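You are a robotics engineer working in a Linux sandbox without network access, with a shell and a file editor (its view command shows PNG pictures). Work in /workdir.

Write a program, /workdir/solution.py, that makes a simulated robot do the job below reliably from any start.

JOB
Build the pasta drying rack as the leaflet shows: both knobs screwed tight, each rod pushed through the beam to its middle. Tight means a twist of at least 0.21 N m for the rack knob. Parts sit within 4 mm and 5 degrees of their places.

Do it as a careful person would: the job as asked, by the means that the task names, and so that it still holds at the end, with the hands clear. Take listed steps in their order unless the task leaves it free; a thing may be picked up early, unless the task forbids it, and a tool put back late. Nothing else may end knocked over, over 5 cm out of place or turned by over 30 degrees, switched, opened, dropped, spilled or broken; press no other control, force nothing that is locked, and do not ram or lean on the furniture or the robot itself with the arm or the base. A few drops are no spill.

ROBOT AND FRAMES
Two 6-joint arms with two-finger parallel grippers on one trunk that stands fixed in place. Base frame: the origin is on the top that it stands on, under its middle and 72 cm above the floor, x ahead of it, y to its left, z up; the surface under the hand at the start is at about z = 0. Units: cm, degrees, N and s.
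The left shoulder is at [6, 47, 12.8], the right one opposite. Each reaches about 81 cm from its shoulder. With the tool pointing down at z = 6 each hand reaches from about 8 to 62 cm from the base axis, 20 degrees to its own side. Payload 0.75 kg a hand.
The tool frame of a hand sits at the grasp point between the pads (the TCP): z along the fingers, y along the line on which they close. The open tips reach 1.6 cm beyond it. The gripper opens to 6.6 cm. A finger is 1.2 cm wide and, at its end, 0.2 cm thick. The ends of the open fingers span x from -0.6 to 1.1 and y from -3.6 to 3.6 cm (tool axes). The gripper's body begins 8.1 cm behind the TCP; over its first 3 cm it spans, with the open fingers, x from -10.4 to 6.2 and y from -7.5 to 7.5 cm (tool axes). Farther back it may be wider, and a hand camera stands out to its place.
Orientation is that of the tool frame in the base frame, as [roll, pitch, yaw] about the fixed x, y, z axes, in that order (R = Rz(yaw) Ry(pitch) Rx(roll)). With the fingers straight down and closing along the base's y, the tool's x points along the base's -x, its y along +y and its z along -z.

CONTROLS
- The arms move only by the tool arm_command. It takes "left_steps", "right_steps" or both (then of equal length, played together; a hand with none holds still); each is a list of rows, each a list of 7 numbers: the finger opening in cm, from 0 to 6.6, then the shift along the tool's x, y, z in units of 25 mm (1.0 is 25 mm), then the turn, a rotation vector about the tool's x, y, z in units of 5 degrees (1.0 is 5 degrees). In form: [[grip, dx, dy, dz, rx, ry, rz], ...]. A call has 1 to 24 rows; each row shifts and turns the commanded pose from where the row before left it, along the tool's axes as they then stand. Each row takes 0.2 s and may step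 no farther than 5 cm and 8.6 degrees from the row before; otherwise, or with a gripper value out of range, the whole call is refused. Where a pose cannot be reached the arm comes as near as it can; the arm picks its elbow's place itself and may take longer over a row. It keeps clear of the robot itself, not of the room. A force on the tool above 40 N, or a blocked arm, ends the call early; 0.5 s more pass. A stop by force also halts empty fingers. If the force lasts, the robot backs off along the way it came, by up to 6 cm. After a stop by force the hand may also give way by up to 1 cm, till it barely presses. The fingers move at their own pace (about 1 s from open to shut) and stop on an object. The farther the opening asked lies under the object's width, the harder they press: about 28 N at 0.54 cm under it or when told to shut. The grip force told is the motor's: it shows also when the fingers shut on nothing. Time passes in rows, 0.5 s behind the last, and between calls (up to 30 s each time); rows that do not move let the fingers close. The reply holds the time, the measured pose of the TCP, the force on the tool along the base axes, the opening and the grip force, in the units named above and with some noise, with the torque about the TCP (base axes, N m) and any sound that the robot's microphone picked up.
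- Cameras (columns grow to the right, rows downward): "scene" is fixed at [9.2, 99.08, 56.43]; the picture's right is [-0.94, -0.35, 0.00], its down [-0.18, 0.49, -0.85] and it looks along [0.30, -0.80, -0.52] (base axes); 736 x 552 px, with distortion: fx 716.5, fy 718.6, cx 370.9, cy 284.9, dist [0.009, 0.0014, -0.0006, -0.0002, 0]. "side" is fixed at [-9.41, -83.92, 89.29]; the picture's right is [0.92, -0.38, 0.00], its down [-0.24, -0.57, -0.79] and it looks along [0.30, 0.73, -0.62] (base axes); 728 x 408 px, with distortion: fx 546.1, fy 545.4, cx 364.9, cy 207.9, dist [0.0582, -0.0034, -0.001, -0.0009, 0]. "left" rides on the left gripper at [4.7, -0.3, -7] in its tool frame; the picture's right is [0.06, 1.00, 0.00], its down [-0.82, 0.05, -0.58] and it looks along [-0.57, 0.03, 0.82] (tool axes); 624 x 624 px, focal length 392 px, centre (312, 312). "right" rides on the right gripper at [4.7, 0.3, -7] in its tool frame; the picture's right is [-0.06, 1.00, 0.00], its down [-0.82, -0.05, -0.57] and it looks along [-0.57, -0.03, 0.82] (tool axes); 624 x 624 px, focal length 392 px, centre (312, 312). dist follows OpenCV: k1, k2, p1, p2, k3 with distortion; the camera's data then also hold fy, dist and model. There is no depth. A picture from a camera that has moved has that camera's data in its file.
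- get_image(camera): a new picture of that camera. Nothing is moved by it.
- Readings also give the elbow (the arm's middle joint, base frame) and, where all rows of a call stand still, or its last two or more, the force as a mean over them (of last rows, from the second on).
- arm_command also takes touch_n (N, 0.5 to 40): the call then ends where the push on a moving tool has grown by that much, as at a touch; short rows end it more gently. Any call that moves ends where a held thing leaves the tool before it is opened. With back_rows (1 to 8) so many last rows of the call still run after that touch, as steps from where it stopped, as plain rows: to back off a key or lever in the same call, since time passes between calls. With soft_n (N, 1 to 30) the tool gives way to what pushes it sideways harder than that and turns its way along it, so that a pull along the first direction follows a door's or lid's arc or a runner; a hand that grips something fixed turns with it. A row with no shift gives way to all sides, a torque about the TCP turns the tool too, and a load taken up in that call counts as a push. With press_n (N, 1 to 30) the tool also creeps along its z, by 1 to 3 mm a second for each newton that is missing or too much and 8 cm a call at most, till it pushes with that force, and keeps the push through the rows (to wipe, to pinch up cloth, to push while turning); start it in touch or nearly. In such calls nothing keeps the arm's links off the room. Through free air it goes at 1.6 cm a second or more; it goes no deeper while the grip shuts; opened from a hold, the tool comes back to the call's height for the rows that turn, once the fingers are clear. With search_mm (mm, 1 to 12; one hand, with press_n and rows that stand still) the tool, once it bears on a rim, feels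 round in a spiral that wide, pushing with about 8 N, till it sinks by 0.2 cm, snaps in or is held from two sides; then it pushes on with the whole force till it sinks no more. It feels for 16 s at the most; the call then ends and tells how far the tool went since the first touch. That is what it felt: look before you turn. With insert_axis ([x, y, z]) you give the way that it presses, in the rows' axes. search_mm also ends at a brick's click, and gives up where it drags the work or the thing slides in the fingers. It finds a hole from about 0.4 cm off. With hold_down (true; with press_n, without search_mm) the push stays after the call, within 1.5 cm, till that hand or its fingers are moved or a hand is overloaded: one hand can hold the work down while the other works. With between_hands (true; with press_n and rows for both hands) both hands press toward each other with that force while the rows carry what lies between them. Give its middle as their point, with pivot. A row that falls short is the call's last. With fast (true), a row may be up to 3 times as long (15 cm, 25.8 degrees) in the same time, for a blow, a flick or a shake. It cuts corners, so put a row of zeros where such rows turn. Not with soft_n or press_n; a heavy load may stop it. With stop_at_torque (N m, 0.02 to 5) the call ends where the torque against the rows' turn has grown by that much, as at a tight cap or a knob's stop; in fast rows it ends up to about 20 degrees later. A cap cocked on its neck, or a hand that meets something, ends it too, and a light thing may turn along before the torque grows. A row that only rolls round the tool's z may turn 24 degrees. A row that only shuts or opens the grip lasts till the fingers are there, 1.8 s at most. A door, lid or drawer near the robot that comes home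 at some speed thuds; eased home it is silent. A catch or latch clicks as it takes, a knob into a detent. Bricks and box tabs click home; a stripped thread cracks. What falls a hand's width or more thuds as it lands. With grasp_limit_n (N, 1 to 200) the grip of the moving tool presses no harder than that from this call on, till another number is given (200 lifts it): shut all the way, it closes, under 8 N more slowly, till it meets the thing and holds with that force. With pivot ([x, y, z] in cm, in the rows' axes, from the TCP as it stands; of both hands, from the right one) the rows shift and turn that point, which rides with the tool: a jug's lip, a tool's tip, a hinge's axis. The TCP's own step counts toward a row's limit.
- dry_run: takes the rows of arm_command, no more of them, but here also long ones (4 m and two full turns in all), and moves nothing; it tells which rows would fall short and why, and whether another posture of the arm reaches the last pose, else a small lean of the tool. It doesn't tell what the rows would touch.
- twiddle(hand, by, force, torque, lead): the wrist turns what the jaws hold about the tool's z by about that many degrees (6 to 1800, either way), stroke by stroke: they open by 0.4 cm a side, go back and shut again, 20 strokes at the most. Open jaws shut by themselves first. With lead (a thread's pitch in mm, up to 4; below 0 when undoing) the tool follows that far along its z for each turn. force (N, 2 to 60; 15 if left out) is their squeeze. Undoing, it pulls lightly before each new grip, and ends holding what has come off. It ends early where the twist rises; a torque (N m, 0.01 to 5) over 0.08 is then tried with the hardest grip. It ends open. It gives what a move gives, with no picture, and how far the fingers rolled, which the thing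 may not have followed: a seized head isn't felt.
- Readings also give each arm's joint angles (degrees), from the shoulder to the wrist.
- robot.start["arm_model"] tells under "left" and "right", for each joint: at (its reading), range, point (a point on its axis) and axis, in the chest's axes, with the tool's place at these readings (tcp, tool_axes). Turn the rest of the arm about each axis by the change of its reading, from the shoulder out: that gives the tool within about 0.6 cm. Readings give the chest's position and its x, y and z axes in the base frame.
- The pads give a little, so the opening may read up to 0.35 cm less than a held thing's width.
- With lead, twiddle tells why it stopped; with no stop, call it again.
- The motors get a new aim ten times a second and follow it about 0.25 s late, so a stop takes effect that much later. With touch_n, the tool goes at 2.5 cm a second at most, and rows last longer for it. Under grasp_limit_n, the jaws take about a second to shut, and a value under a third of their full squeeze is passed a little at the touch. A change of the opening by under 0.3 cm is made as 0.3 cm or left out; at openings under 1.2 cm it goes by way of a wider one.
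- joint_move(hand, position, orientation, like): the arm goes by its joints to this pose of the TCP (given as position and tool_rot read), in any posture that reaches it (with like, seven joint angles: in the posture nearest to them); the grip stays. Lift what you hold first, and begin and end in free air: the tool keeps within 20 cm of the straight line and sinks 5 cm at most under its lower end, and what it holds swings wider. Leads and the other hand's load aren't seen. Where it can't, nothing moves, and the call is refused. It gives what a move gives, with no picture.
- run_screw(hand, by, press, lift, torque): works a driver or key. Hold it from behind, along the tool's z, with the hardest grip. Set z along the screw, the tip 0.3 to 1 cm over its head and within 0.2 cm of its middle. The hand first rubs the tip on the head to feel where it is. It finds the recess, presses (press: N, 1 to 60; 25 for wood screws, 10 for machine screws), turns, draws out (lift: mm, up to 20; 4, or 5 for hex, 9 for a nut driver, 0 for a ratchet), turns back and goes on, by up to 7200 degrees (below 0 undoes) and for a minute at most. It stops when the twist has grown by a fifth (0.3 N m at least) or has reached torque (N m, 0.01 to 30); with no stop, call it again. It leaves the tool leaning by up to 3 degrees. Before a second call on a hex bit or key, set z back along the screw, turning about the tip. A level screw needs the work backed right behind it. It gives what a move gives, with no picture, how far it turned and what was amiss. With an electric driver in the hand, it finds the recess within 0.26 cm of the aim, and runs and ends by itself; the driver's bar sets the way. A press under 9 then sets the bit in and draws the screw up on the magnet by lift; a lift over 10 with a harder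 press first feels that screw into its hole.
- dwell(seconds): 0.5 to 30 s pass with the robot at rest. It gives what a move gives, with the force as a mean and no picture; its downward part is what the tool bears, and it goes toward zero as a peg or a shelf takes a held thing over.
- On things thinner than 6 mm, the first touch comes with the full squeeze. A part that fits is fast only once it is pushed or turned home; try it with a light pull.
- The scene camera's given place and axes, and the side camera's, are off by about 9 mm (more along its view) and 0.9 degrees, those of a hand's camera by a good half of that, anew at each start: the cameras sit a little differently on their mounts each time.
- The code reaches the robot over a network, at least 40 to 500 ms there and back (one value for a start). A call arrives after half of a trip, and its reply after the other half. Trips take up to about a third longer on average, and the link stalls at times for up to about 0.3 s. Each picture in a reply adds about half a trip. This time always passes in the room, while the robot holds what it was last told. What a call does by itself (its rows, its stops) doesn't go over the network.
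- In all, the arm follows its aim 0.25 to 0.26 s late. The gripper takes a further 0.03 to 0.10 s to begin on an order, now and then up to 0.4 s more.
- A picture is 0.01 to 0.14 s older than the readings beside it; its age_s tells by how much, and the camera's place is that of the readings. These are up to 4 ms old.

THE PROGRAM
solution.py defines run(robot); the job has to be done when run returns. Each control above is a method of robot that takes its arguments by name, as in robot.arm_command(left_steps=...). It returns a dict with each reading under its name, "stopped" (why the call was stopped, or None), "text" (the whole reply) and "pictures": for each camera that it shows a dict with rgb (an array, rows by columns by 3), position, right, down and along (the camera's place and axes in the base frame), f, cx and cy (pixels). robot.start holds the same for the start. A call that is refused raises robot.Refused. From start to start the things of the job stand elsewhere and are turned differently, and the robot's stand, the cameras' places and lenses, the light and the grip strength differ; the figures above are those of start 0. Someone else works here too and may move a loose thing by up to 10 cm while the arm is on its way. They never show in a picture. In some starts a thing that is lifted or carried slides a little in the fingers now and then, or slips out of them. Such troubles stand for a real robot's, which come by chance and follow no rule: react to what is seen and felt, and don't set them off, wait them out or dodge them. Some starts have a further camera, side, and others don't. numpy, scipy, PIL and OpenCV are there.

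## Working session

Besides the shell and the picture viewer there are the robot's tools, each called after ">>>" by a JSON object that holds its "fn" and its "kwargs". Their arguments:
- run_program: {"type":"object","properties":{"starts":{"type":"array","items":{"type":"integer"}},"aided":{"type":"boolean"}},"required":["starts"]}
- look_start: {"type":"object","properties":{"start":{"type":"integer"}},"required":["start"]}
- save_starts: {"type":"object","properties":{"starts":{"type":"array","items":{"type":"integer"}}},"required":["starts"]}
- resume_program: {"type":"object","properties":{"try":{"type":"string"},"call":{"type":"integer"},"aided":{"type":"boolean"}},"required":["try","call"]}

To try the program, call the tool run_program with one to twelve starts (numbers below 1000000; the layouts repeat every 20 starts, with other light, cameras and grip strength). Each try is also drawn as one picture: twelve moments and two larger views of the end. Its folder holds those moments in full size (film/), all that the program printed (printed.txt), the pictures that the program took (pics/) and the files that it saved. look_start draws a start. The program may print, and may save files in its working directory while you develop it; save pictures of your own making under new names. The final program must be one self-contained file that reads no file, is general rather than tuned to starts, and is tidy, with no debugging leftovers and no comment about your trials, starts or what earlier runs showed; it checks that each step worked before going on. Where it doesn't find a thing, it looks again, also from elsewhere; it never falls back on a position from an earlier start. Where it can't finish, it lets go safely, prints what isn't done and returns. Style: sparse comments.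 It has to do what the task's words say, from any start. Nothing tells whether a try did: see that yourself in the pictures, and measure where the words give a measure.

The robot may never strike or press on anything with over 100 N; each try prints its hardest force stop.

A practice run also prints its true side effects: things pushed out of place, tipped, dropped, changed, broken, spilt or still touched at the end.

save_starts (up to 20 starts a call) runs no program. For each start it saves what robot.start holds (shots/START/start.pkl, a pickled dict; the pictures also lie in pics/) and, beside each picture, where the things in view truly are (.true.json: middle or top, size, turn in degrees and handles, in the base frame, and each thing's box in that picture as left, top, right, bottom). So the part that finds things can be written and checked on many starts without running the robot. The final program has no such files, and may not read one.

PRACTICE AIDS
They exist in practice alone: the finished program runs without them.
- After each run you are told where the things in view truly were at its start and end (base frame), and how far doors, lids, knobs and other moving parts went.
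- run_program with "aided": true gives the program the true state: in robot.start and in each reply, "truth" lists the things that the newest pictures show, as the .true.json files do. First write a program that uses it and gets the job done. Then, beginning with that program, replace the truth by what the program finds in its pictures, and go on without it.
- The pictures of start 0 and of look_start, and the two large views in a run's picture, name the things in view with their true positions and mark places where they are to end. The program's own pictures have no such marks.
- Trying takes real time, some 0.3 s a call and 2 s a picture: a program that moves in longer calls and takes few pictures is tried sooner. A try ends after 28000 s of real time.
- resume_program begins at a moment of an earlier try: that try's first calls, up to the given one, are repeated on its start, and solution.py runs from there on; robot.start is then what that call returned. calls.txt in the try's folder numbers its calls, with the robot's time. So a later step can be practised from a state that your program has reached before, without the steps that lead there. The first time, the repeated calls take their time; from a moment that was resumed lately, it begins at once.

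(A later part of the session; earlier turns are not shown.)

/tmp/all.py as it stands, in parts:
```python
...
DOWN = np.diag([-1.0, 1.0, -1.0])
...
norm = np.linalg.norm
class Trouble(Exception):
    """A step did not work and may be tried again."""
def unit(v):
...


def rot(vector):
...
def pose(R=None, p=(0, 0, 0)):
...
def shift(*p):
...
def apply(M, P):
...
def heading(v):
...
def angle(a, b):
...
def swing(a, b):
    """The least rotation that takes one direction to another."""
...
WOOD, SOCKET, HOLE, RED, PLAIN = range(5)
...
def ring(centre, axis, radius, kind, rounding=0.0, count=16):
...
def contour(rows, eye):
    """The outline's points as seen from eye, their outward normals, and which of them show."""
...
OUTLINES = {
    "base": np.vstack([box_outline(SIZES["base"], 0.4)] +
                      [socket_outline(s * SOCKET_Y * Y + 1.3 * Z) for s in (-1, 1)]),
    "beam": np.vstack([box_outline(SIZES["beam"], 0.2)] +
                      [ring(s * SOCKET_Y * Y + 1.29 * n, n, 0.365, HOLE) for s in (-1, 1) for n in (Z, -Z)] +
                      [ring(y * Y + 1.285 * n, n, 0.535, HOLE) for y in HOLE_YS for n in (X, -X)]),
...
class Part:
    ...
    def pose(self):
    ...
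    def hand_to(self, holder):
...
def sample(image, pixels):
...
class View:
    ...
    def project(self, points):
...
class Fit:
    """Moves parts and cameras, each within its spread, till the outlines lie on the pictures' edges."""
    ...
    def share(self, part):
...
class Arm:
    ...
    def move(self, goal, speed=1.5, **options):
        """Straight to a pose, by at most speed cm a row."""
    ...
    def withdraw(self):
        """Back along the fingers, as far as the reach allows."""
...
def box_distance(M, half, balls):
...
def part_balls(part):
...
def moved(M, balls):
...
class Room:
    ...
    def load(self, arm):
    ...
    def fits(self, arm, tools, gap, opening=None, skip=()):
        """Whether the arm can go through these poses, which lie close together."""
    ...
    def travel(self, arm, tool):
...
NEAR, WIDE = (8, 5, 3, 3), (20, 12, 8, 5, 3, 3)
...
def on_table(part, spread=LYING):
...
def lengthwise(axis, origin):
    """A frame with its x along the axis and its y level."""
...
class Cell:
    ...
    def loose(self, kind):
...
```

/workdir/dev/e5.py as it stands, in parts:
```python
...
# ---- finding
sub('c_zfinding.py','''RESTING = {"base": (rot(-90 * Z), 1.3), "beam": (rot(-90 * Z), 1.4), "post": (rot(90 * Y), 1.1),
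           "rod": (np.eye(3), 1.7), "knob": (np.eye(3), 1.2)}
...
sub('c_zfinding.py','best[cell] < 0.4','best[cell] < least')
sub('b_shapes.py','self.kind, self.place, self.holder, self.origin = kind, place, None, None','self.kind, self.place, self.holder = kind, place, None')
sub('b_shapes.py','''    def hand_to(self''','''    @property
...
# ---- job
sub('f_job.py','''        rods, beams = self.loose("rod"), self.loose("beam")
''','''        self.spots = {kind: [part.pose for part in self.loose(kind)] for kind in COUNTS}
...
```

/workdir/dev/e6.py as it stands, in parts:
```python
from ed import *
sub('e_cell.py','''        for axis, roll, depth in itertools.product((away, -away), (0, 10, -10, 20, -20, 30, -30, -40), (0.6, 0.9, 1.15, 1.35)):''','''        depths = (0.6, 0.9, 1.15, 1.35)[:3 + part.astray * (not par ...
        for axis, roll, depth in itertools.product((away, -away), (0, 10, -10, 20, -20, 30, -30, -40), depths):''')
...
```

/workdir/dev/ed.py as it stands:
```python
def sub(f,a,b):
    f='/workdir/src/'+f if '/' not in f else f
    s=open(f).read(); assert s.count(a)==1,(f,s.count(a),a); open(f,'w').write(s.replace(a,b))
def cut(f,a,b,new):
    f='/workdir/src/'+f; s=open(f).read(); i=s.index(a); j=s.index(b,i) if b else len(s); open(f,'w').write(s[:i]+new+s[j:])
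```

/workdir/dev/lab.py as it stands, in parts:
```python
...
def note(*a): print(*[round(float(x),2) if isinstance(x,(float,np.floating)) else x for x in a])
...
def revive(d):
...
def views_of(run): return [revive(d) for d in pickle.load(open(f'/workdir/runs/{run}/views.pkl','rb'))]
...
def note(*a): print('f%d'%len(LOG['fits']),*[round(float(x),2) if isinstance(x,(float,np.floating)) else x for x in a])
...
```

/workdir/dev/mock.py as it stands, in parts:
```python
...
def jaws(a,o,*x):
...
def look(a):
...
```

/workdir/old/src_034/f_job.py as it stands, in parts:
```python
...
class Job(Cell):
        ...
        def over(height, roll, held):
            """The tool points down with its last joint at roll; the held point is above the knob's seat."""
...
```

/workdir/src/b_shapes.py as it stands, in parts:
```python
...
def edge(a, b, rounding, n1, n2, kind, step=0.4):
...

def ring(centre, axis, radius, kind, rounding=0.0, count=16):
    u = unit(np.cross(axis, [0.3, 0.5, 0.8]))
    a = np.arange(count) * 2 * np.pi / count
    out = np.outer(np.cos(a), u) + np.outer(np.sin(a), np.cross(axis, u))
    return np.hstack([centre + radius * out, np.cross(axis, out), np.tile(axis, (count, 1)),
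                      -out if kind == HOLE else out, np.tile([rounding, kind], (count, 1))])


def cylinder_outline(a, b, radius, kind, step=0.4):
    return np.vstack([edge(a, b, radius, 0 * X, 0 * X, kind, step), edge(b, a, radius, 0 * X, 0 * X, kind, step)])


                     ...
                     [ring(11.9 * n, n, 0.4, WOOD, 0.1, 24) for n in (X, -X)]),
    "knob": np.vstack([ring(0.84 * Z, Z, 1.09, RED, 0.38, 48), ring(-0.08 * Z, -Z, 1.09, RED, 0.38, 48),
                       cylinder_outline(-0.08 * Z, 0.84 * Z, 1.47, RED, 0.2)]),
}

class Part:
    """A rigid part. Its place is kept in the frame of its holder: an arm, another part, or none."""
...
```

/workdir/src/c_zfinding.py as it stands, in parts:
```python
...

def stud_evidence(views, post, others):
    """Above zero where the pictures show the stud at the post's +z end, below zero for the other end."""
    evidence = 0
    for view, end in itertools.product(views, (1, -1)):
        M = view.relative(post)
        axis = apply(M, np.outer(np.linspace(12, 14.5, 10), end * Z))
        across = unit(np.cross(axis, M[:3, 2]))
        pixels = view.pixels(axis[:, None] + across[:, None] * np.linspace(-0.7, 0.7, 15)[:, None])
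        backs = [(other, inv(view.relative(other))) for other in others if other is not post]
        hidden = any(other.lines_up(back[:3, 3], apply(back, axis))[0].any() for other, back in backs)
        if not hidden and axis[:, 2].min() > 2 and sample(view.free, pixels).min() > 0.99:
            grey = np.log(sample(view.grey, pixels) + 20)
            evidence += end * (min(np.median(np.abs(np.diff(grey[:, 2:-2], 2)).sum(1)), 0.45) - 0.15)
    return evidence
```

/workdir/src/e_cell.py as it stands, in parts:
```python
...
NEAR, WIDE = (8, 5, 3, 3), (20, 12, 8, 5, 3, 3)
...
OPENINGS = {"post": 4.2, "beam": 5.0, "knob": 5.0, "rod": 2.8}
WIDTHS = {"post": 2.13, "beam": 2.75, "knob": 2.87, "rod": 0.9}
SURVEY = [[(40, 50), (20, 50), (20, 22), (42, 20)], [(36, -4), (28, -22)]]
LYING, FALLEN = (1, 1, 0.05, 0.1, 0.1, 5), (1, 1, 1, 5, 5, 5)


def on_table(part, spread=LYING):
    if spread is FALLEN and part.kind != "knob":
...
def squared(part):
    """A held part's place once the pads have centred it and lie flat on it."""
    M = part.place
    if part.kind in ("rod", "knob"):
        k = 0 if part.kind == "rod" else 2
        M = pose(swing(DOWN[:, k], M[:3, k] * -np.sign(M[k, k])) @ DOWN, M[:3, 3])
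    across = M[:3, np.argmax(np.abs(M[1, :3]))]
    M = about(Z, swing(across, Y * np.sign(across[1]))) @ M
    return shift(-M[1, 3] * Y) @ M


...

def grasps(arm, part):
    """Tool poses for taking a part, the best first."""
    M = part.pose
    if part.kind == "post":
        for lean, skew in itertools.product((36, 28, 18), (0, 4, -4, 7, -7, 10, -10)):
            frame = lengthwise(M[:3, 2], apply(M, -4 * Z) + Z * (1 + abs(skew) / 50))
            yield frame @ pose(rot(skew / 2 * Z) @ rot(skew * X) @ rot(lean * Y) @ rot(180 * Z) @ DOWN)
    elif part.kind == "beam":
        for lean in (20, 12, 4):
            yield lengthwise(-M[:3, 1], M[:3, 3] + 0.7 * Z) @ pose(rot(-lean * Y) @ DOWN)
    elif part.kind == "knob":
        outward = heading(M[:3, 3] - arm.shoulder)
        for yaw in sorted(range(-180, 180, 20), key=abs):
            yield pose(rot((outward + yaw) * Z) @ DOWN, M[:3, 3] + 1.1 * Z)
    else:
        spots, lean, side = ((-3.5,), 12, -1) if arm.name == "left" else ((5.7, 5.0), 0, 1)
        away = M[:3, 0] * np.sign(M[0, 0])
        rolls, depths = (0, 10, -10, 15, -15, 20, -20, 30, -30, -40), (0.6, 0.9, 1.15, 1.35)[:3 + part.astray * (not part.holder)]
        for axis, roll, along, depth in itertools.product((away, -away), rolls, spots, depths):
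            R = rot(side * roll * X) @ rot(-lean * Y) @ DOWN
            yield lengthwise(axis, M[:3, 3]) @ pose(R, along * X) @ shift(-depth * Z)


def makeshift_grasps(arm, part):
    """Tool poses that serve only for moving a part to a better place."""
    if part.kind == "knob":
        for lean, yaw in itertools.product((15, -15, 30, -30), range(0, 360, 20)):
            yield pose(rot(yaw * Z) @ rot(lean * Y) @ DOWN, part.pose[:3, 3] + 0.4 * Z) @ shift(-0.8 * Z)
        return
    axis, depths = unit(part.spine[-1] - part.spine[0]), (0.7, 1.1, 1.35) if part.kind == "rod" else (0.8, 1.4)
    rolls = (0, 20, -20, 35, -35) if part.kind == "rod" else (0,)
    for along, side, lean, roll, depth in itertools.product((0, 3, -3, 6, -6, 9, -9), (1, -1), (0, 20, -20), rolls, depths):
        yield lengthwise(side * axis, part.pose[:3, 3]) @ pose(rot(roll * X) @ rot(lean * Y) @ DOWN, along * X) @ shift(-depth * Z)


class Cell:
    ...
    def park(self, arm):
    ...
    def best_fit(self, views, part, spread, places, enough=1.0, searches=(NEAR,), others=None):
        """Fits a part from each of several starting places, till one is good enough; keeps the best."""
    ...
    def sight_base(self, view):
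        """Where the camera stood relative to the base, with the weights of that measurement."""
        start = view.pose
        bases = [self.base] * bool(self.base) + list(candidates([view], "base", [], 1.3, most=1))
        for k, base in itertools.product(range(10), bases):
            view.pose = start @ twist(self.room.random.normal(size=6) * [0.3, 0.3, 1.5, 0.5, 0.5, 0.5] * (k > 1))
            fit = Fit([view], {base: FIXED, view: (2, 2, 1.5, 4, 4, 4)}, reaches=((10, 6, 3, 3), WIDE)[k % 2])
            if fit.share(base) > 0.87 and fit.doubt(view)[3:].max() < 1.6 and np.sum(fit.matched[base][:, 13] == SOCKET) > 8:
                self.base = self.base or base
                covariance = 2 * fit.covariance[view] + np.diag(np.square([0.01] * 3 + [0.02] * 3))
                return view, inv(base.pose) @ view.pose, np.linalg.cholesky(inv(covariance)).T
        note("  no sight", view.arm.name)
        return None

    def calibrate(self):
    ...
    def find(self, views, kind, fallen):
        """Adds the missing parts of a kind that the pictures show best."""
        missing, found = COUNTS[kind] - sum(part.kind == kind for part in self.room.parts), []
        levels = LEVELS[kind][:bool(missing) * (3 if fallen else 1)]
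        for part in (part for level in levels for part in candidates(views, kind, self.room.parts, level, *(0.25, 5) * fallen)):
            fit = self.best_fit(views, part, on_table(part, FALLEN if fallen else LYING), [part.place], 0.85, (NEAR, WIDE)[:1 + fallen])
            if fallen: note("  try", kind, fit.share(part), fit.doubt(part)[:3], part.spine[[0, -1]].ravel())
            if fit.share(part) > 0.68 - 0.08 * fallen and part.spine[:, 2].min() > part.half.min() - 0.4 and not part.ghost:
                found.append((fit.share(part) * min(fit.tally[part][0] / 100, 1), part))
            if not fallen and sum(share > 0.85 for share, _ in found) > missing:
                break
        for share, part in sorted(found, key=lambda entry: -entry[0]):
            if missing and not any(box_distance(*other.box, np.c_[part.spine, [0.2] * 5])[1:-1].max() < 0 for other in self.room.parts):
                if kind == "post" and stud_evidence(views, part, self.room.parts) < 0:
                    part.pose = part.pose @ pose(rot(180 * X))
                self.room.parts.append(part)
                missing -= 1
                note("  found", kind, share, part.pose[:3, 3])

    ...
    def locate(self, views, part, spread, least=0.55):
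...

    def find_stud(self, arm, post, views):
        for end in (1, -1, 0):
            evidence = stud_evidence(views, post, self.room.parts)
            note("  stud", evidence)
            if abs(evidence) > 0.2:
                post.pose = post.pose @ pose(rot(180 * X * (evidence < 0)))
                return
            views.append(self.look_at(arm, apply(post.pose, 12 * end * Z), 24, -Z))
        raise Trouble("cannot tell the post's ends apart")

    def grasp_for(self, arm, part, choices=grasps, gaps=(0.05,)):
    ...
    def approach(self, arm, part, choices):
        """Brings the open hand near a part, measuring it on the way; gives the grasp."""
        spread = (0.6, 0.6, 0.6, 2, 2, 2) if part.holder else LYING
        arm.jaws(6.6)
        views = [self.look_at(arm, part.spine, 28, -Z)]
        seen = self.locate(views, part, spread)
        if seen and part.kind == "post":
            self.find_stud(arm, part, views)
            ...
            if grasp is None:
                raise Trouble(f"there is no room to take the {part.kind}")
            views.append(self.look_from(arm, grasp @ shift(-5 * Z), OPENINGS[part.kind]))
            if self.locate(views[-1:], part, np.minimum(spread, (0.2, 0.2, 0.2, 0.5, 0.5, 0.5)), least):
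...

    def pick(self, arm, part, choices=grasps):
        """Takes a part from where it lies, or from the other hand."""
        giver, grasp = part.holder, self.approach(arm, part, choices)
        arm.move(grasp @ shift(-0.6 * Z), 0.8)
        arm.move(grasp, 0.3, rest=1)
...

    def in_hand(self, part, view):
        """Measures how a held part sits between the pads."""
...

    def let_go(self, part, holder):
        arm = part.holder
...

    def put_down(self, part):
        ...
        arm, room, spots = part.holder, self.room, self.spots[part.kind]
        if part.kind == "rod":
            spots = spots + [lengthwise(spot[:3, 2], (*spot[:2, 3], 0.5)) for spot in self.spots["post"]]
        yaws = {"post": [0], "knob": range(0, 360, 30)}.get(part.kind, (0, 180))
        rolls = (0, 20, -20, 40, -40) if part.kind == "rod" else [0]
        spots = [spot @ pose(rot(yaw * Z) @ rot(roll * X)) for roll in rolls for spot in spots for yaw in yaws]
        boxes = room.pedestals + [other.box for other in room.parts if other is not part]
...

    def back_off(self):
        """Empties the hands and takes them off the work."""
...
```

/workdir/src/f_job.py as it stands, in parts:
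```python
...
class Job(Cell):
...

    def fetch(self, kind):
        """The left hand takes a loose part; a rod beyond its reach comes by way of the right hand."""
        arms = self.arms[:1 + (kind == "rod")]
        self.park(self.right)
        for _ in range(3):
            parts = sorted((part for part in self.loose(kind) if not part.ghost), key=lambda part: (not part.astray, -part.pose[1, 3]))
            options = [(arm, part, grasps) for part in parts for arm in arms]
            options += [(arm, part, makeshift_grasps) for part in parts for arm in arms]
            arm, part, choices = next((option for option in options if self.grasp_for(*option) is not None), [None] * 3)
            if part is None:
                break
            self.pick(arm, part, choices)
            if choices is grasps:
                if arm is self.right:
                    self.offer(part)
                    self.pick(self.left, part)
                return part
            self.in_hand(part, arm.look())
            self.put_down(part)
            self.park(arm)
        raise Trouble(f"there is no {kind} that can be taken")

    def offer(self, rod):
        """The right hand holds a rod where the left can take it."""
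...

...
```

```bash
cd /workdir; for r in runs/05[7-9]* runs/06[01]*; do echo $r; grep -E "drop at|SLIP|RESULT|CRASH|checkpoint" $r/printed.txt | cut -c1-190; done; grep -h -B8 "SLIP" runs/047_start41/printed.txt runs/052_start72/printed.txt | cut -c1-150 | grep -E "grasp off|SLIP"
```

```text
runs/057_start65
drop at row 7 of 18
f2   SLIP knob t 554.3 [31.32 11.55 30.05]
RESULT 0 [([19.3, 8.9, 1.2], 0), ([21.9, 21.6, 1.2], 180)] missing 0 [array([21.96, 21.95,  1.17]), array([19.38,  9.06,  1.15])]
== checkpoint c100 call 298 t 610.5
runs/058_start67
drop at row 3 of 24
f2   SLIP knob t 578.6 [33.32 12.79 30.08]
RESULT 0 [([14.2, 4.9, 1.2], 0), ([25.8, 2.7, 1.2], 180)] missing 0 [array([14.46,  4.97,  1.14]), array([26.07,  3.03,  1.08])]
== checkpoint c100 call 324 t 683.2
runs/059_start68
drop at row 8 of 21
f2   SLIP knob t 596.5 [36.22 15.05 30.09]
RESULT 0 [([9.2, 21.4, 1.2], 0), ([15.5, -8.6, 1.2], 180)] missing 0 [array([ 9.55, 21.38,  1.18]), array([16.23, -8.64,  1.12])]
== checkpoint c100 call 335 t 648.1
runs/060_start69
drop at row 18 of 22
f2   SLIP knob t 560.5 [31.39 11.02 29.71]
RESULT 0 [([48.2, -14.1, 1.2], 180), ([17.0, 2.6, 1.2], 0)] missing 0 [array([16.79,  2.57,  1.15]), array([ 47.6 , -14.15,   1.2 ])]
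== checkpoint c100 call 303 t 613.4
runs/061_start80
drop at row 2 of 23
f2   SLIP knob t 530.9 [35.93 14.61 30.26]
RESULT 0 [([17.8, 19.3, 1.2], 0), ([25.5, 30.9, 1.5], 90)] missing 0 [array([18.5 , 19.21,  1.15]), array([26.43, 30.76,  1.2 ])]
== checkpoint c100 call 297 t 584.7
f378   grasp off [-0.   -0.02  0.08 -0.01  0.11  0.21] t 1342.6
f378   SLIP rod t 1345.7 [32.6  -9.34  7.64]
f80   grasp off [-0.05 -0.04  0.05  0.19 -0.16 -0.03] t 570.9
f80   SLIP beam t 576.3 [39.6  18.1  24.15]
f977   grasp off [ 0.   -0.    0.03  0.08  0.2   0.12] t 2160.7
f980   grasp off [-0.05 -0.04  0.07 -0.19 -0.04  0.01] t 2190.3
f980   SLIP rod t 2193.5 [ 25.22 -22.56   7.68]
```

```bash
cd /workdir; cp old/solution_055.py solution.py; python /tmp/v.py 057_start65 "(21.96,21.95,1.2)"; cp pics/a.png /tmp/1.png; python /tmp/v.py 058_start67 "(26.07,3.03,1.2)"; cp pics/a.png /tmp/2.png;  python /tmp/v.py 059_start68 "(16.2,-8.6,1.2)"; cp pics/a.png /tmp/3.png; python /tmp/v.py 060_start69 "(47.6,-14.15,1.2)"; cp pics/a.png /tmp/4.png; python /tmp/v.py 061_start80 "(26.4,30.76,1.3)"; cp pics/a.png /tmp/5.png; python -c "
import cv2,numpy as np
cv2.imwrite('pics/a.png',cv2.resize(np.vstack([cv2.imread(f'/tmp/{i}.png') for i in range(1,6)]),None,fx=.7,fy=.7))"
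```

```text
Traceback (most recent call last):
  File "/tmp/v.py", line 10, in <module>
    out+=[out[0]*0]*(-len(out)%5)
          ~~~^^^
IndexError: list index out of range
```

View /workdir/pics/a.png

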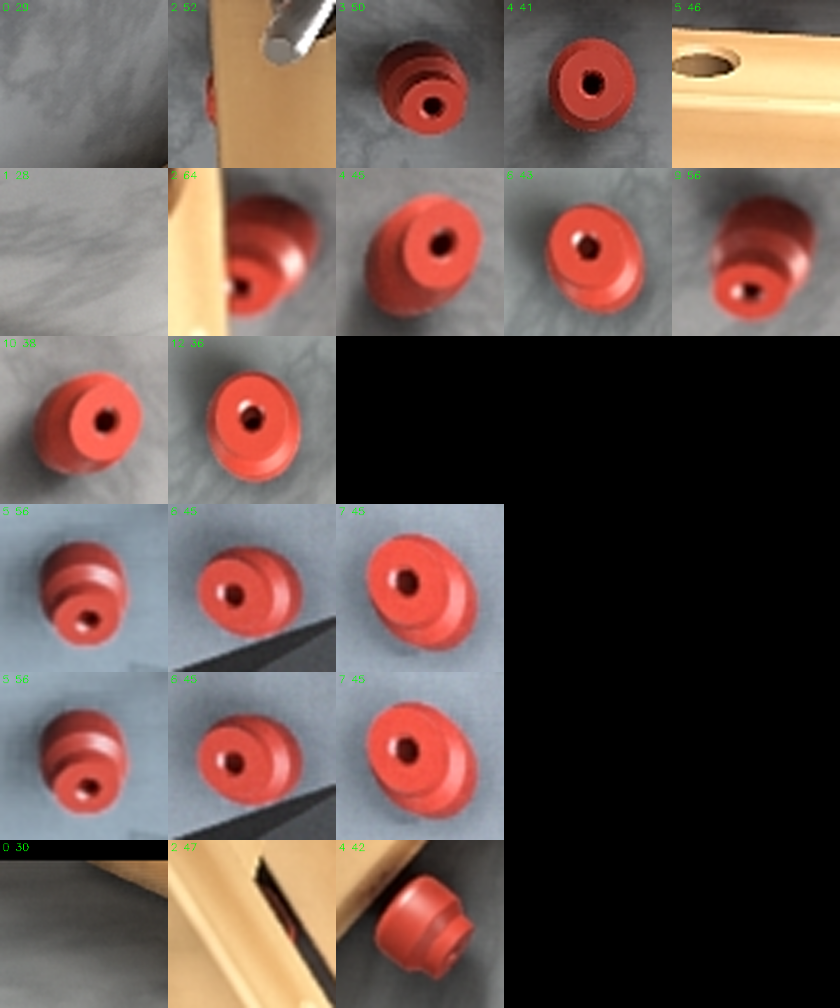

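```bash
cd /workdir; rm -rf old/src_055; cp -r src old/src_055; cat > dev/t42.py <<'E'
import sys; sys.path.insert(0,'/workdir/dev')
from lab import *
def foot(r=1.03,z=-1.2,lean=24):
    rows=ring(z*Z,-Z,r,RED,0.0,32); out=rows[:,9:12].copy()
    rows[:,6:9]=unit(-Z-np.tan(np.radians(lean))*out)
    return rows
OLD=OUTLINES['knob']
NEW=np.vstack([OLD,foot(),ring(-1.2*Z,-Z,0.3,HOLE,count=24)])
def lies(M): return [M,M@pose(rot(180*X))]+[M@pose(rot(yaw*Z)@rot(90*Y),0.27*Z) for yaw in range(0,360,30)]
if __name__=='__main__':
  OUTLINES['knob']=NEW
  for run in sys.argv[1:]:
    c,_=pickle.load(open(f'/workdir/runs/{run}/c100.pkl','rb')); V=views_of(run)[2:]
    for k in c.loose('knob'):
        k.outline=NEW; M=shift(*k.pose[:2,3],1.2); res=[]
        for i,P in enumerate(lies(M)):
            k.place=P
            for v in V: v.pose=v.tool@v.arm.mount
            f=Fit(V,{k:on_table(k,(1,1,0.05,0.1,0.1,15))},c.room.parts,reaches=NEAR)
            res.append((round(f.tally[k][0]*f.share(k)),round(f.share(k),2),int(np.sum(f.matched[k][:,13]==HOLE)),round(heading(k.pose[:3,2]))))
        print(run,M[:2,3],'up',res[0][:3],'down',res[1][:3],'side',sorted(res[2:])[::-1][:4])
E
python dev/t42.py 056_start70 057_start65 058_start67 059_start68 060_start69 061_start80 | sed 's/np.float64//g'
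```

```text
056_start70 [18.67 17.74] up (141, (0.97), 0) down (104, (0.84), 0) side [(56, (0.59), 0, 60), (55, (0.58), 0, -94), (53, (0.57), 0, 37), (53, (0.57), 0, -29)]
056_start70 [20.16 -4.94] up (139, (0.69), 0) down (67, (0.46), 13) side [(173, (0.71), 0, 141), (160, (0.69), 0, 140), (156, (0.69), 0, 146), (114, (0.58), 0, -108)]
057_start65 [21.96 21.95] up (131, (0.98), 0) down (169, (0.96), 45) side [(48, (0.56), 0, 91), (38, (0.51), 0, -150), (35, (0.47), 0, -26), (34, (0.46), 0, -11)]
057_start65 [19.38  9.06] up (192, (0.94), 0) down (146, (0.8), 0) side [(94, (0.62), 0, 140), (91, (0.61), 0, -88), (88, (0.6), 0, 121), (85, (0.59), 0, 70)]
058_start67 [14.46  4.97] up (304, (0.95), 0) down (205, (0.78), 0) side [(138, (0.61), 0, 95), (132, (0.59), 0, -162), (122, (0.57), 0, -153), (117, (0.56), 0, -10)]
058_start67 [26.07  3.03] up (192, (0.72), 0) down (404, (0.93), 72) side [(132, (0.57), 0, 107), (119, (0.54), 0, 91), (115, (0.53), 0, -57), (104, (0.5), 0, 63)]
059_start68 [ 9.55 21.38] up (113, (0.96), 0) down (105, (0.91), 0) side [(57, (0.63), 0, -176), (52, (0.61), 0, 5), (52, (0.61), 0, -91), (51, (0.6), 0, 33)]
059_start68 [16.23 -8.64] up (157, (0.75), 0) down (251, (0.85), 29) side [(143, (0.69), 0, 69), (135, (0.68), 0, 86), (117, (0.6), 8, -86), (110, (0.58), 9, -76)]
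060_start69 [16.79  2.57] up (167, (0.95), 0) down (147, (0.87), 0) side [(77, (0.59), 0, -88), (76, (0.61), 0, 111), (74, (0.6), 0, -69), (72, (0.58), 0, 143)]
060_start69 [ 47.6  -14.15] up (31, (0.74), 0) down (49, (0.9), 3) side [(21, (0.61), 0, 158), (19, (0.61), 0, -178), (17, (0.54), 0, 137), (13, (0.48), 0, 30)]
061_start80 [18.5  19.21] up (215, (0.98), 0) down (160, (0.82), 0) side [(94, (0.61), 0, -153), (83, (0.57), 0, 65), (81, (0.55), 0, -57), (80, (0.56), 0, 115)]
061_start80 [26.43 30.76] up (45, (0.87), 0) down (39, (0.78), 1) side [(27, (0.61), 0, -154), (26, (0.6), 0, 176), (26, (0.6), 0, 32), (25, (0.57), 0, 10)]
```

```bash
cd /workdir; cat > dev/t43.py <<'E'
import sys; sys.path.insert(0,'/workdir/dev')
from t42 import *
def crop(v,k,others):
    p=k.pose[:3,3]; u=v.project(p); d=norm(v.pose[:3,3]-p)
    if not (10<u.min() and u.max()<614 and sample(v.free,u[None,None])[0,0]>.9 and apply(inv(v.pose),p)[2]>0): return []
    r=int(392*3.0/d); im=cv2.copyMakeBorder(v.rgb[:,:,::-1],200,200,200,200,0); x,y=u.astype(int)+200; s=300/(2*r)
    im=cv2.resize(im[y-r:y+r,x-r:x+r],(300,300),interpolation=cv2.INTER_CUBIC)
    P,_,ok=contour(k.outline,apply(inv(k.pose),v.pose[:3,3]))
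    for w in v.project(apply(k.pose,P[ok])): cv2.circle(im,tuple(((w+200.5-[x-r,y-r])*s).astype(int).tolist()),2,(0,255,0),-1)
    return [im]
if __name__=='__main__':
  out=[]
  for run,i,yaw in (('056_start70',1,141),('061_start80',1,None)):
    c,_=pickle.load(open(f'/workdir/runs/{run}/c100.pkl','rb')); V=views_of(run)[2:]
    k=c.loose('knob')[i]; k.outline=NEW; M=shift(*k.pose[:2,3],1.2)
    for P in ([M@pose(rot(yaw*Z)@rot(90*Y),0.27*Z)] if yaw else [M]+lies(M)[2::3]):
        k.place=P
        for v in V: v.pose=v.tool@v.arm.mount
        f=Fit(V,{k:on_table(k,(1,1,0.05,0.1,0.1,15))},c.room.parts,reaches=NEAR)
        for v in V: out+=crop(v,k,c.room.parts)[:]
        if not yaw: out.pop(-2)
  out+=[out[0]*0]*(-len(out)%4)
  cv2.imwrite('/workdir/pics/a.png',np.vstack([np.hstack(out[i:i+4]) for i in range(0,len(out),4)]))
E
python dev/t43.py
```

```text
(no output)
```

View /workdir/pics/a.png

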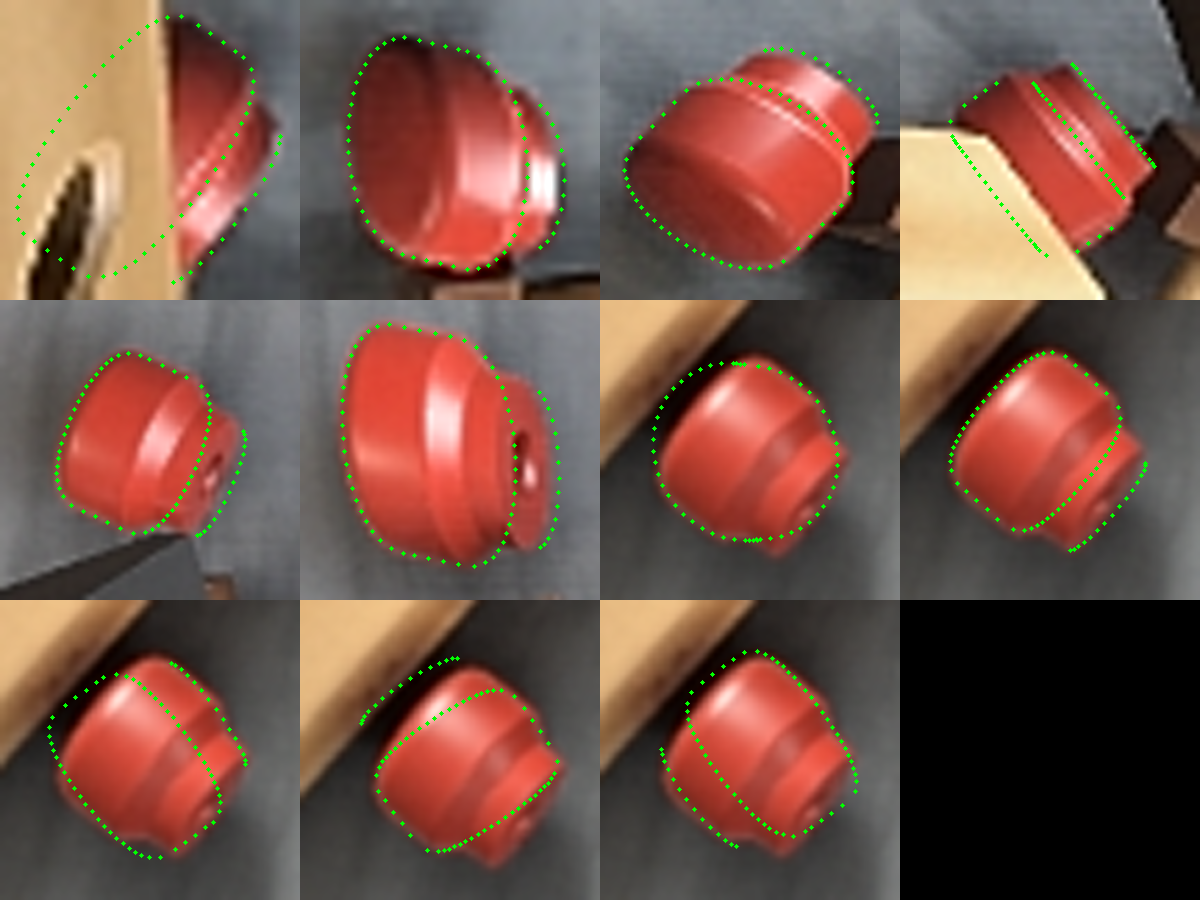

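```bash
cd /workdir; python - <<'E'
import sys; sys.path.insert(0,'dev')
from ed import *
cut('b_shapes.py','def ring(','def cylinder_outline','''def ring(centre, axis, radius, kind, rounding=0.0, count=16, span=(0, 90)):
    """A round edge. It shows where its normal is tipped toward the axis by an angle within the span."""
    u = unit(np.cross(axis, [0.3, 0.5, 0.8]))
    a = np.arange(count) * 2 * np.pi / count
    out = np.outer(np.cos(a), u) + np.outer(np.sin(a), np.cross(axis, u))
    n1, n2 = (np.cos(b) * out + np.sin(b) * axis for b in np.radians([span[0] + 90, span[1] - 90]))
    return np.hstack([centre + radius * out, np.cross(axis, out), n1, -n2 if kind == HOLE else n2, np.tile([rounding, kind], (count, 1))])


''')
sub('b_shapes.py','''    "knob": np.vstack([ring(0.84 * Z, Z, 1.09, RED, 0.38, 48), ring(-0.08 * Z, -Z, 1.09, RED, 0.38, 48),
                       cylinder_outline(-0.08 * Z, 0.84 * Z, 1.47, RED, 0.2)]),
''','''    "knob": np.vstack([ring(0.84 * Z, Z, 1.09, RED, 0.38, 48), cylinder_outline(-0.08 * Z, 0.84 * Z, 1.47, RED, 0.2),
                       ring(-0.08 * Z, -Z, 1.09, RED, 0.38, 48, (0, 35)), ring(-1.1 * Z, -Z, 0.92, RED, 0.1, 32, (28, 90)),
                       ring(-1.2 * Z, -Z, 0.3, HOLE, 0, 24)]),
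''')
sub('c_zfinding.py','''def stud_evidence(''','''def attitudes(part):
    """The ways in which a knob or the beam may lie at its spot, first as it is laid out."""
    M = part.pose
    if part.kind == "beam":
        level = lengthwise(-M[:3, 1], M[:3, 3]) @ pose(rot(90 * Z))
        return [level, level @ pose(rot(90 * Y))]
    upright = shift(M[:3, 3] - 0.27 * Z * (abs(M[2, 2]) < 0.7))
    return [upright, upright @ pose(DOWN)] + [upright @ pose(rot(yaw * Z) @ rot(90 * X), 0.27 * Z) for yaw in range(0, 360, 15)]


def stud_evidence(''')
E
cat > dev/t44.py <<'E'
"Old and new knob outline on logged fits; margins of the attitude test on first approach views."
import sys,re; sys.path.insert(0,'/workdir/dev')
from lab import *
NEW=OUTLINES['knob']
OLD=np.vstack([ring(0.84 * Z, Z, 1.09, RED, 0.38, 48), ring(-0.08 * Z, -Z, 1.09, RED, 0.38, 48),cylinder_outline(-0.08 * Z, 0.84 * Z, 1.47, RED, 0.2)])
for run in sys.argv[1:]:
    D=pickle.load(open(f'/workdir/runs/{run}/views.pkl','rb')); F=pickle.load(open(f'/workdir/runs/{run}/fits.pkl','rb'))
    line=run[-2:]+' '
    for l in open(f'/workdir/runs/{run}/printed.txt'):
        m=re.match(r'f(\d+) +(locate knob|locate beam|in hand knob|inspect knob \S+ \S+) (\S+)',l)
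        if not m or float(m[3])<0.6: continue
        fit=F[int(m[1])-1]; V=[revive(D[i]) for i,_ in fit]; kind='beam' if 'beam' in m[2] else 'knob'
        P=[Part(k,V[0].pose@M) for k,M,_ in fit[0][1]]; part=[p for p,(k,M,f) in zip(P,fit[0][1]) if f and k==kind][0]; M0=part.place
        far=norm(V[0].pose[:3,3]-M0[:3,3])>22
        def go(M,spread):
            part.place=M
            for v in V: v.pose=v.tool@v.arm.mount
            f=Fit(V,{part:spread()},P,reaches=NEAR); return f
        if m[2].startswith('locate') and far:
            R=[]
            for M in attitudes(part):
                f=go(M,lambda:on_table(part)); R.append(f.tally[part][0]*f.share(part))
            line+=' %s[%d %.2f %.2f]'%(kind[0],R[0],R[1]/R[0],max(R[2:]+[0])/R[0])
        elif kind=='knob':
            o=[]
            for part.outline in (OLD,NEW):
                f=go(M0,lambda:(0.05,0.05,0.5,1,1,.1) if 'insp' in m[2] else (.3,.3,.3,1,1,.1)); o.append((f.share(part),part.place[:3,3]))
            line+=' %s(%.2f %.2f %.2f)'%(m[2][:3].strip(),o[0][0],o[1][0],(o[1][1]-o[0][1])[2] if 'insp' in m[2] else norm(o[1][1]-o[0][1]))
    print(line)
E
python dev/t44.py $(cd runs; ls -d 052_*)
```

```text
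65  b[210 0.85 0.00] k[42 0.88 0.29] loc(0.91 0.91 0.00) in(1.00 1.00 0.00) k[41 0.77 0.36] loc(0.91 0.91 0.00) in(1.00 1.00 0.00) ins(0.71 0.85 -0.00)
66  b[207 0.86 0.00] k[41 0.50 0.35] loc(0.91 0.91 0.00) in(1.00 1.00 0.00) k[41 0.69 0.36] loc(0.93 0.93 0.00) in(1.00 1.00 0.00) ins(0.64 0.70 -0.01)
67  b[153 0.90 0.00] k[41 0.47 0.39] loc(0.93 0.93 0.00) in(1.00 1.00 0.00) k[54 0.45 0.32] loc(0.93 0.93 0.00) in(1.00 1.00 0.00) ins(0.71 0.80 -0.01)
68  b[232 0.86 0.00] k[41 1.00 0.30] loc(0.97 0.97 0.00) in(1.00 1.00 0.00) ins(0.71 0.77 -0.01) k[46 0.92 0.29] loc(0.95 0.95 0.00) in(1.00 1.00 0.00) ins(0.73 0.87 0.00)
69  b[158 0.90 0.00] k[41 1.00 0.23] loc(0.93 0.93 0.00) in(1.00 1.00 0.00) ins(0.62 0.76 -0.01) k[41 1.00 0.23] loc(0.93 0.93 0.00) in(1.00 1.00 0.00) ins(0.71 0.85 -0.00)
70  b[159 0.90 0.00] k[42 0.51 0.37] loc(0.88 0.88 0.00) in(1.00 1.00 0.00) ins(0.62 0.77 -0.01) k[41 0.42 0.41] loc(0.91 0.91 0.00) in(1.00 1.00 0.00) ins(0.72 0.87 -0.00)
71  b[153 0.90 0.00] k[41 0.59 0.33] k[52 0.79 0.30] loc(0.89 0.89 0.00) in(1.00 1.00 0.00) ins(0.72 0.85 -0.00) k[59 0.53 0.30] loc(0.89 0.89 0.00) in(0.97 0.97 0.00) ins(0.85 0.98 -0.00)
72  b[204 0.86 0.00] b[270 0.88 0.00] k[41 0.96 0.26] loc(0.91 0.91 0.00) in(1.00 1.00 0.00) ins(0.65 0.76 -0.01) k[48 0.53 0.19] loc(0.91 0.91 0.00) in(1.00 1.00 0.00) ins(0.70 0.81 -0.01)
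73  b[196 0.85 0.00] k[41 0.50 0.30] loc(0.91 0.91 0.00) in(1.00 1.00 0.00) ins(0.71 0.81 -0.00) k[58 0.63 0.19] loc(0.93 0.93 0.00) in(1.00 1.00 0.00) ins(0.74 0.85 -0.01)
74  b[143 0.93 0.00] k[50 0.51 0.45] k[41 0.66 0.35] loc(0.91 0.91 0.00) in(1.00 1.00 0.00) ins(0.64 0.69 -0.01) k[41 0.39 0.36] loc(0.91 0.91 0.00) in(0.97 0.97 0.00) ins(0.10 0.10 0.01)
77  b[149 0.92 0.00] b[216 0.88 0.00] b[155 0.90 0.00] k[41 0.77 0.28] loc(0.93 0.93 0.00) k[88 0.46 0.26] loc(0.95 0.95 0.00) in(1.00 1.00 0.00) ins(0.64 0.74 0.00) k[44 0.92 0.40] loc(0.91 0.91 0.00) in(1.00 1.00 0.00) ins(0.69 0.80 -0.02)
80  b[232 0.87 0.00] k[46 0.50 0.29] loc(0.93 0.93 0.00) in(0.94 0.94 0.00) k[41 0.56 0.33] loc(0.93 0.93 0.00) in(1.00 1.00 0.00) ins(0.67 0.76 -0.01)
```

```bash
cd /workdir; python - <<'E'
import sys; sys.path.insert(0,'dev')
from ed import *
cut('c_zfinding.py','def attitudes(','def stud_evidence','')
sub('e_cell.py','''LYING, FALLEN = (1, 1, 0.05, 0.1, 0.1, 5), (1, 1, 1, 5, 5, 5)
''','''LYING, FALLEN = (1, 1, 0.05, 0.1, 0.1, 5), (1, 1, 1, 5, 5, 5)
# How a knob or the beam may be set down: tipped by so much, with its middle so high. The tipped beam falls upright.
TIPS = {"knob": ((0, 1.3), (90, 1.57), (-90, 1.57), (180, 1.3)), "beam": ((0, 1.5), (38, 2.2), (-38, 2.2))}
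''')
sub('e_cell.py','''    if part.kind in ("rod", "knob"):
        k = 0 if part.kind == "rod" else 2
        M = pose(swing(DOWN[:, k], M[:3, k] * -np.sign(M[k, k])) @ DOWN, M[:3, 3])
''','''    if part.kind == "rod":
        M = pose(swing(-X, M[:3, 0] * -np.sign(M[0, 0])) @ DOWN, M[:3, 3])
    elif part.kind == "knob":
        M = pose(swing(-Z, M[:3, 2]) @ DOWN, M[:3, 3])
''')
sub('e_cell.py','''def grasps(arm, part):
    """Tool poses for taking a part, the best first."""
    M = part.pose
''','''def attitudes(part):
    """The ways in which a part may lie at its spot, first as it is laid out."""
    M = part.pose
    if part.kind == "beam":
        level = lengthwise(-M[:3, 1] * np.sign(M[1, 1]), M[:3, 3]) @ pose(rot(90 * Z))
        return [level, level @ pose(rot(90 * Y))]
    if part.kind == "knob":
        upright = shift(M[:3, 3] - 0.27 * Z * (abs(M[2, 2]) < 0.7))
        return [upright, upright @ pose(DOWN)] + [upright @ pose(rot(yaw * Z) @ rot(90 * X), 0.27 * Z) for yaw in range(0, 360, 15)]
    return [M]


def grasps(arm, part):
    """Tool poses for taking a part, the best first."""
    M = part.pose
    if part.kind in TIPS and M[2, 2] < 0.7:
        return
''')
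cut('e_cell.py','def makeshift_grasps(','    axis, depths = unit(','''def makeshift_grasps(_, part):
    """Tool poses that serve only for moving or turning a part; for a knob, those nearest to its top come first."""
    if part.kind == "knob":
        top = part.pose[:3, 2]
        head = part.pose[:3, 3] + 0.4 * top * [1, 1, 0] + 0.2 * Z
        yaws = range(0, 360, 20) if abs(top[2]) > 0.7 else heading(top) + np.array([0, 180])
        turns = [rot(yaw * Z) @ rot(lean * Y) @ DOWN for lean in range(-45, 46, 15) for yaw in yaws]
        yield from (pose(R, head) @ shift(-0.8 * Z) for R in sorted(turns, key=lambda R: angle(-R[:, 2], top) // 8))
        return
''')
sub('e_cell.py','''            fit = self.best_fit(views, part, on_table(part, FALLEN if fallen else LYING), [part.place], 0.85, (NEAR, WIDE)[:1 + fallen])
''','''            spread, places = (FALLEN, attitudes(part)[::3]) if fallen else (LYING, [part.place])
            fit = self.best_fit(views, part, on_table(part, spread), places, 0.85, (NEAR, WIDE)[:1 + fallen])
''')
sub('e_cell.py','''    def find_stud(self''','''    def find_top(self, views, part):
        """Tells which way up a knob or the beam lies."""
        results = []
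        for k, part.place in enumerate(attitudes(part)):
            fit = self.best_fit(views, part, on_table(part), [part.place], 0.75, (NEAR, WIDE))
            results.append((fit.tally[part][0] * fit.share(part) * (1 if k else 1.2), part.place))
        part.place = max(results, key=lambda result: result[0])[1]
        note("  top", part.kind, [round(r[0]) for r in results[:2]], round(max(r[0] for r in results[2:] + [(0,)])), part.pose[:3, 2])

    def find_stud(self''')
sub('e_cell.py','''measuring it on the way; gives the grasp."""''','''measuring it on the way; gives the grasp, or None if none fits."""''')
sub('e_cell.py','''        seen = self.locate(views, part, spread)
''','''        if part.kind in TIPS:
            self.find_top(views, part)
        seen = self.locate(views, part, spread)
''')
sub('e_cell.py','''                raise Trouble(f"there is no room to take the {part.kind}")
''','''                return None
''')
sub('e_cell.py','''        """Takes a part from where it lies, or from the other hand."""
        giver, grasp = part.holder, self.approach(arm, part, choices)
''','''        """Takes a part from where it lies, or from the other hand, unless a closer look rules these grasps out."""
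        giver, grasp = part.holder, self.approach(arm, part, choices)
        if grasp is None:
            return
''')
cut('e_cell.py','    def let_go(','    def back_off','''    def let_go(self, part, holder, opening=None):
        arm = part.holder
        part.hand_to(holder)
        arm.jaws(opening or OPENINGS.get(part.kind, OPENINGS["post"]))
        arm.withdraw()

    def first_spots(self, part):
        """Where to let go of a post or rod, how it then lies, and the gap wanted: at or near where they were found."""
        spots = self.spots[part.kind]
        if part.kind == "rod":
            spots = spots + [lengthwise(spot[:3, 2], (*spot[:2, 3], 0.5)) for spot in self.spots["post"]]
            spots = [spot @ pose(rot(yaw * Z) @ rot(roll * X)) for roll in (0, 20, -20, 40, -40) for spot in spots for yaw in (0, 180)]
        for gap, lift, stray in ((0.6, 0.1, 0), (0.6, 0.5, 0), (0.3, 0.5, 1.5), (0.3, 1.2, 3), (-9, 2.5, 3)):
            for spot in spots * (1 + 20 * bool(stray) // len(spots)):
                spot = shift(*self.room.random.normal(size=2) * stray, 0) @ spot
                yield shift(lift * Z) @ spot, spot, gap

    def open_spots(self, part):
        """The same for a knob or the beam: anywhere on the open table, the most nearly upright first."""
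        points = sorted(itertools.product(range(14, 50, 4), range(-8, 66, 4)), key=lambda point: norm(point - part.pose[:2, 3]))
        for gap, (tip, height), point, yaw in itertools.product((2, 0.5), TIPS[part.kind], points, range(0, 360, 20)):
            spot = pose(rot(yaw * Z) @ rot(tip * Y), (*point, height))
            if min(box_distance(*box, moved(spot, part_balls(part))).min() for box in self.room.fixtures.values()) > gap:
                yield spot, shift(-0.1 * Z) @ spot if part.kind == "knob" else pose(rot(((yaw + 90) % 180 - 90) * Z), (*point, 1.4)), gap

    def handy(self, part, spot):
        """Whether the left hand could take a held part from that spot and get on with it."""
        before, part.holder, part.place = (part.holder, part.place), None, spot
        grasp = self.grasp_for(self.left, part, grasps if spot[2, 2] > 0.7 else makeshift_grasps, (0.2,))
        part.holder, part.place = before
        return grasp is not None and angle(-grasp[:3, 2], spot[:3, 2]) < max(angle(Z, spot[:3, 2]) - 40, 25)

    def put_down(self, part):
        arm, room = part.holder, self.room
        opening = WIDTHS["beam"] + 0.6 if part.kind == "beam" else OPENINGS[part.kind]
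        boxes = room.pedestals + [other.box for other in room.parts if other is not part]
        for spot, rest, gap in (self.open_spots if part.kind in TIPS else self.first_spots)(part):
            tool, balls = spot @ inv(part.place), moved(spot, part_balls(part))
            if (room.fits(arm, [shift(5 * Z) @ tool, tool, tool @ shift(-3 * Z)], 0.05, opening, [part]) and
                    min(box_distance(*box, balls).min() for box in boxes) > gap and (gap < 1 or self.handy(part, rest))):
                note("  put", part.kind, gap, rest[:3, 3], rest[:3, 2], angle(tool[:3, 2], -Z))
                room.travel(arm, shift(5 * Z) @ tool)
                arm.move(tool, 0.5, free=False)
                self.let_go(part, None, opening)
                part.pose = rest
                return
        raise Trouble(f"there is no room to lay the {part.kind} down")

''')
cut('f_job.py','    def fetch(','    def offer','''    def fetch(self, kind):
        """The left hand takes a loose part. One that lies badly is first moved or turned; a far rod is handed over."""
        for _ in range(6):
            self.park(self.right)
            parts = sorted((part for part in self.loose(kind) if not part.ghost), key=lambda part: (not part.astray, -part.pose[1, 3]))
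            options = [(arm, part, grasps) for part in parts for arm in self.arms[:1 + (kind == "rod")]]
            options += [(arm, part, makeshift_grasps) for part in parts for arm in self.arms[:1 + (kind != "post")]]
            arm, part, choices = next((option for option in options if self.grasp_for(*option) is not None), [None] * 3)
            if part is None:
                break
            self.pick(arm, part, choices)
            if part.holder is self.right and choices is grasps:
                self.offer(part)
                self.pick(self.left, part)
            if part.holder is self.left and choices is grasps:
                return part
            if part.holder:
                self.in_hand(part, arm.look())
                self.park(arm)
                self.put_down(part)
        raise Trouble(f"there is no {kind} that can be taken")

''')
E
sed -n 1,80p dev/mock.py
```

```text
import sys,time; sys.path.insert(0,'/workdir/dev')
import lab
from lay import *
class F:
    matched=type('D',(dict,),{'__missing__':lambda s,k:[0]})()
    def share(s,p): return 1
    def doubt(s,p): return np.zeros(6)
def setq(a,q): a.joints=np.array(q); a.tool=a.tool_at(q)
def drive(a,path,*x,**k):
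    c=a.cell; c.minslack=min(c.minslack,*map(a.slack,path)); setq(a,path[-1])
def jaws(a,o,*x):
    a.grip=o; a.width=o
    if o==0:
        near=min((p for p in a.cell.room.parts if p.kind!='base'),key=lambda p:box_distance(p.pose,p.half,np.r_[apply(a.tool,Z),0])); a.width=WIDTHS[near.kind]
def roll(a,d,s,**k):
    setq(a,a.joints+[0,0,0,0,0,d]); a.torque=.5; return 'stop_at_torque' in k
Arm.anchor=lambda a,*x:None; Job.review_rods=lambda c:None
def inspect(c,kind,y):
    holder,place=c.seat(kind,y); d,dirs,_,_=INSPECTIONS[kind]; c.left.jaws(6.6); p=Part(kind,holder.pose@place)
    for x in dirs:
        c.look_at(c.left,p.spine,d,c.base.pose[:3,:3]@x,30)
        e=angle((holder.pose@place)[:3,3]-(c.left.tool@c.left.mount)[:3,3],c.base.pose[:3,:3]@x)
        if e>25: c.log.append(f'{kind}{e:.0f}')
    if kind=="rod": c.post_observer(y)
    return np.zeros(6)
Job.inspect=inspect
def look(a):
    v=Dummy(); v.tool=a.tool; v.pose=a.tool@a.mount; return v
Arm.drive=drive; Arm.jaws=jaws; Arm.look=look; Arm.roll=roll
Cell.find_stud=lambda *a:None; Cell.call=lambda *a,**k:None; Cell.fit=lambda *a,**k:F()
def survey(c): pass
Cell.align=lambda *a,**k:F()
Cell.survey=survey
def sight_rod(c,rod,y,views,offs,least=0):
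    c.tip_error=0
    if len(views)==2 and EARLY: offs=[min(offs[0],EARLY)]
    rod.place=shift(offs[0],y,0); return True
Job.sight_rod=sight_rod; EARLY=0
po=Job.post_observer
def pob(c,y):
    po(c,y); cam=c.right.tool@c.right.mount; d=apply(c.beam.pose,y*Y)-cam[:3,3]; c.obs.append((norm(d),angle(d,c.base.pose[:3,:3]@(0,1,-.7))))
Job.post_observer=pob
offer=Job.offer
def of(c,r): c.log.append('H'); offer(c,r)
Job.offer=of
def n(*a):
    if a[0].strip() in('slide',) and np.ndim(a[1]): C.log.append(a[0].strip()[0]+' '.join(str(np.round(x,1)) for x in a[1:]))
    if a[0].strip()=='rolls': C.log.append('%s/%d'%(a[2],a[1]))
lab.note=n
route=Room.route
def rt(room,arm,goal,m):
    r=route(room,arm,goal,m)
    if r is None: C.log.append('NOWAY%g'%m)
    return r
Room.route=rt
for s in (map(int,sys.argv[1:]) if sys.argv[1:] else range(20)):
    c,T=world(s); C=c; c.log=[]; c.obs=[]; c.minslack=99; t0=time.time()
    for a in c.arms: setq(a,a.posture(HOMES[a.name]))
    if len([p for p in c.room.parts if p.kind=='rod'])<7: print(s,'few parts',len(c.room.parts))
    for name,step,check,*w in c.steps():
        if name=='calibration': continue
        try: step(*w); assert not check or check(*w)
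        except Trouble as e: c.log.append(f'FAIL {name}: {e}'); break
    print(s,'%.0fs'%(time.time()-t0),'slack %.0f'%c.minslack,np.max(c.obs or [(0,0)],0).round(),*c.log,flush=True)
```

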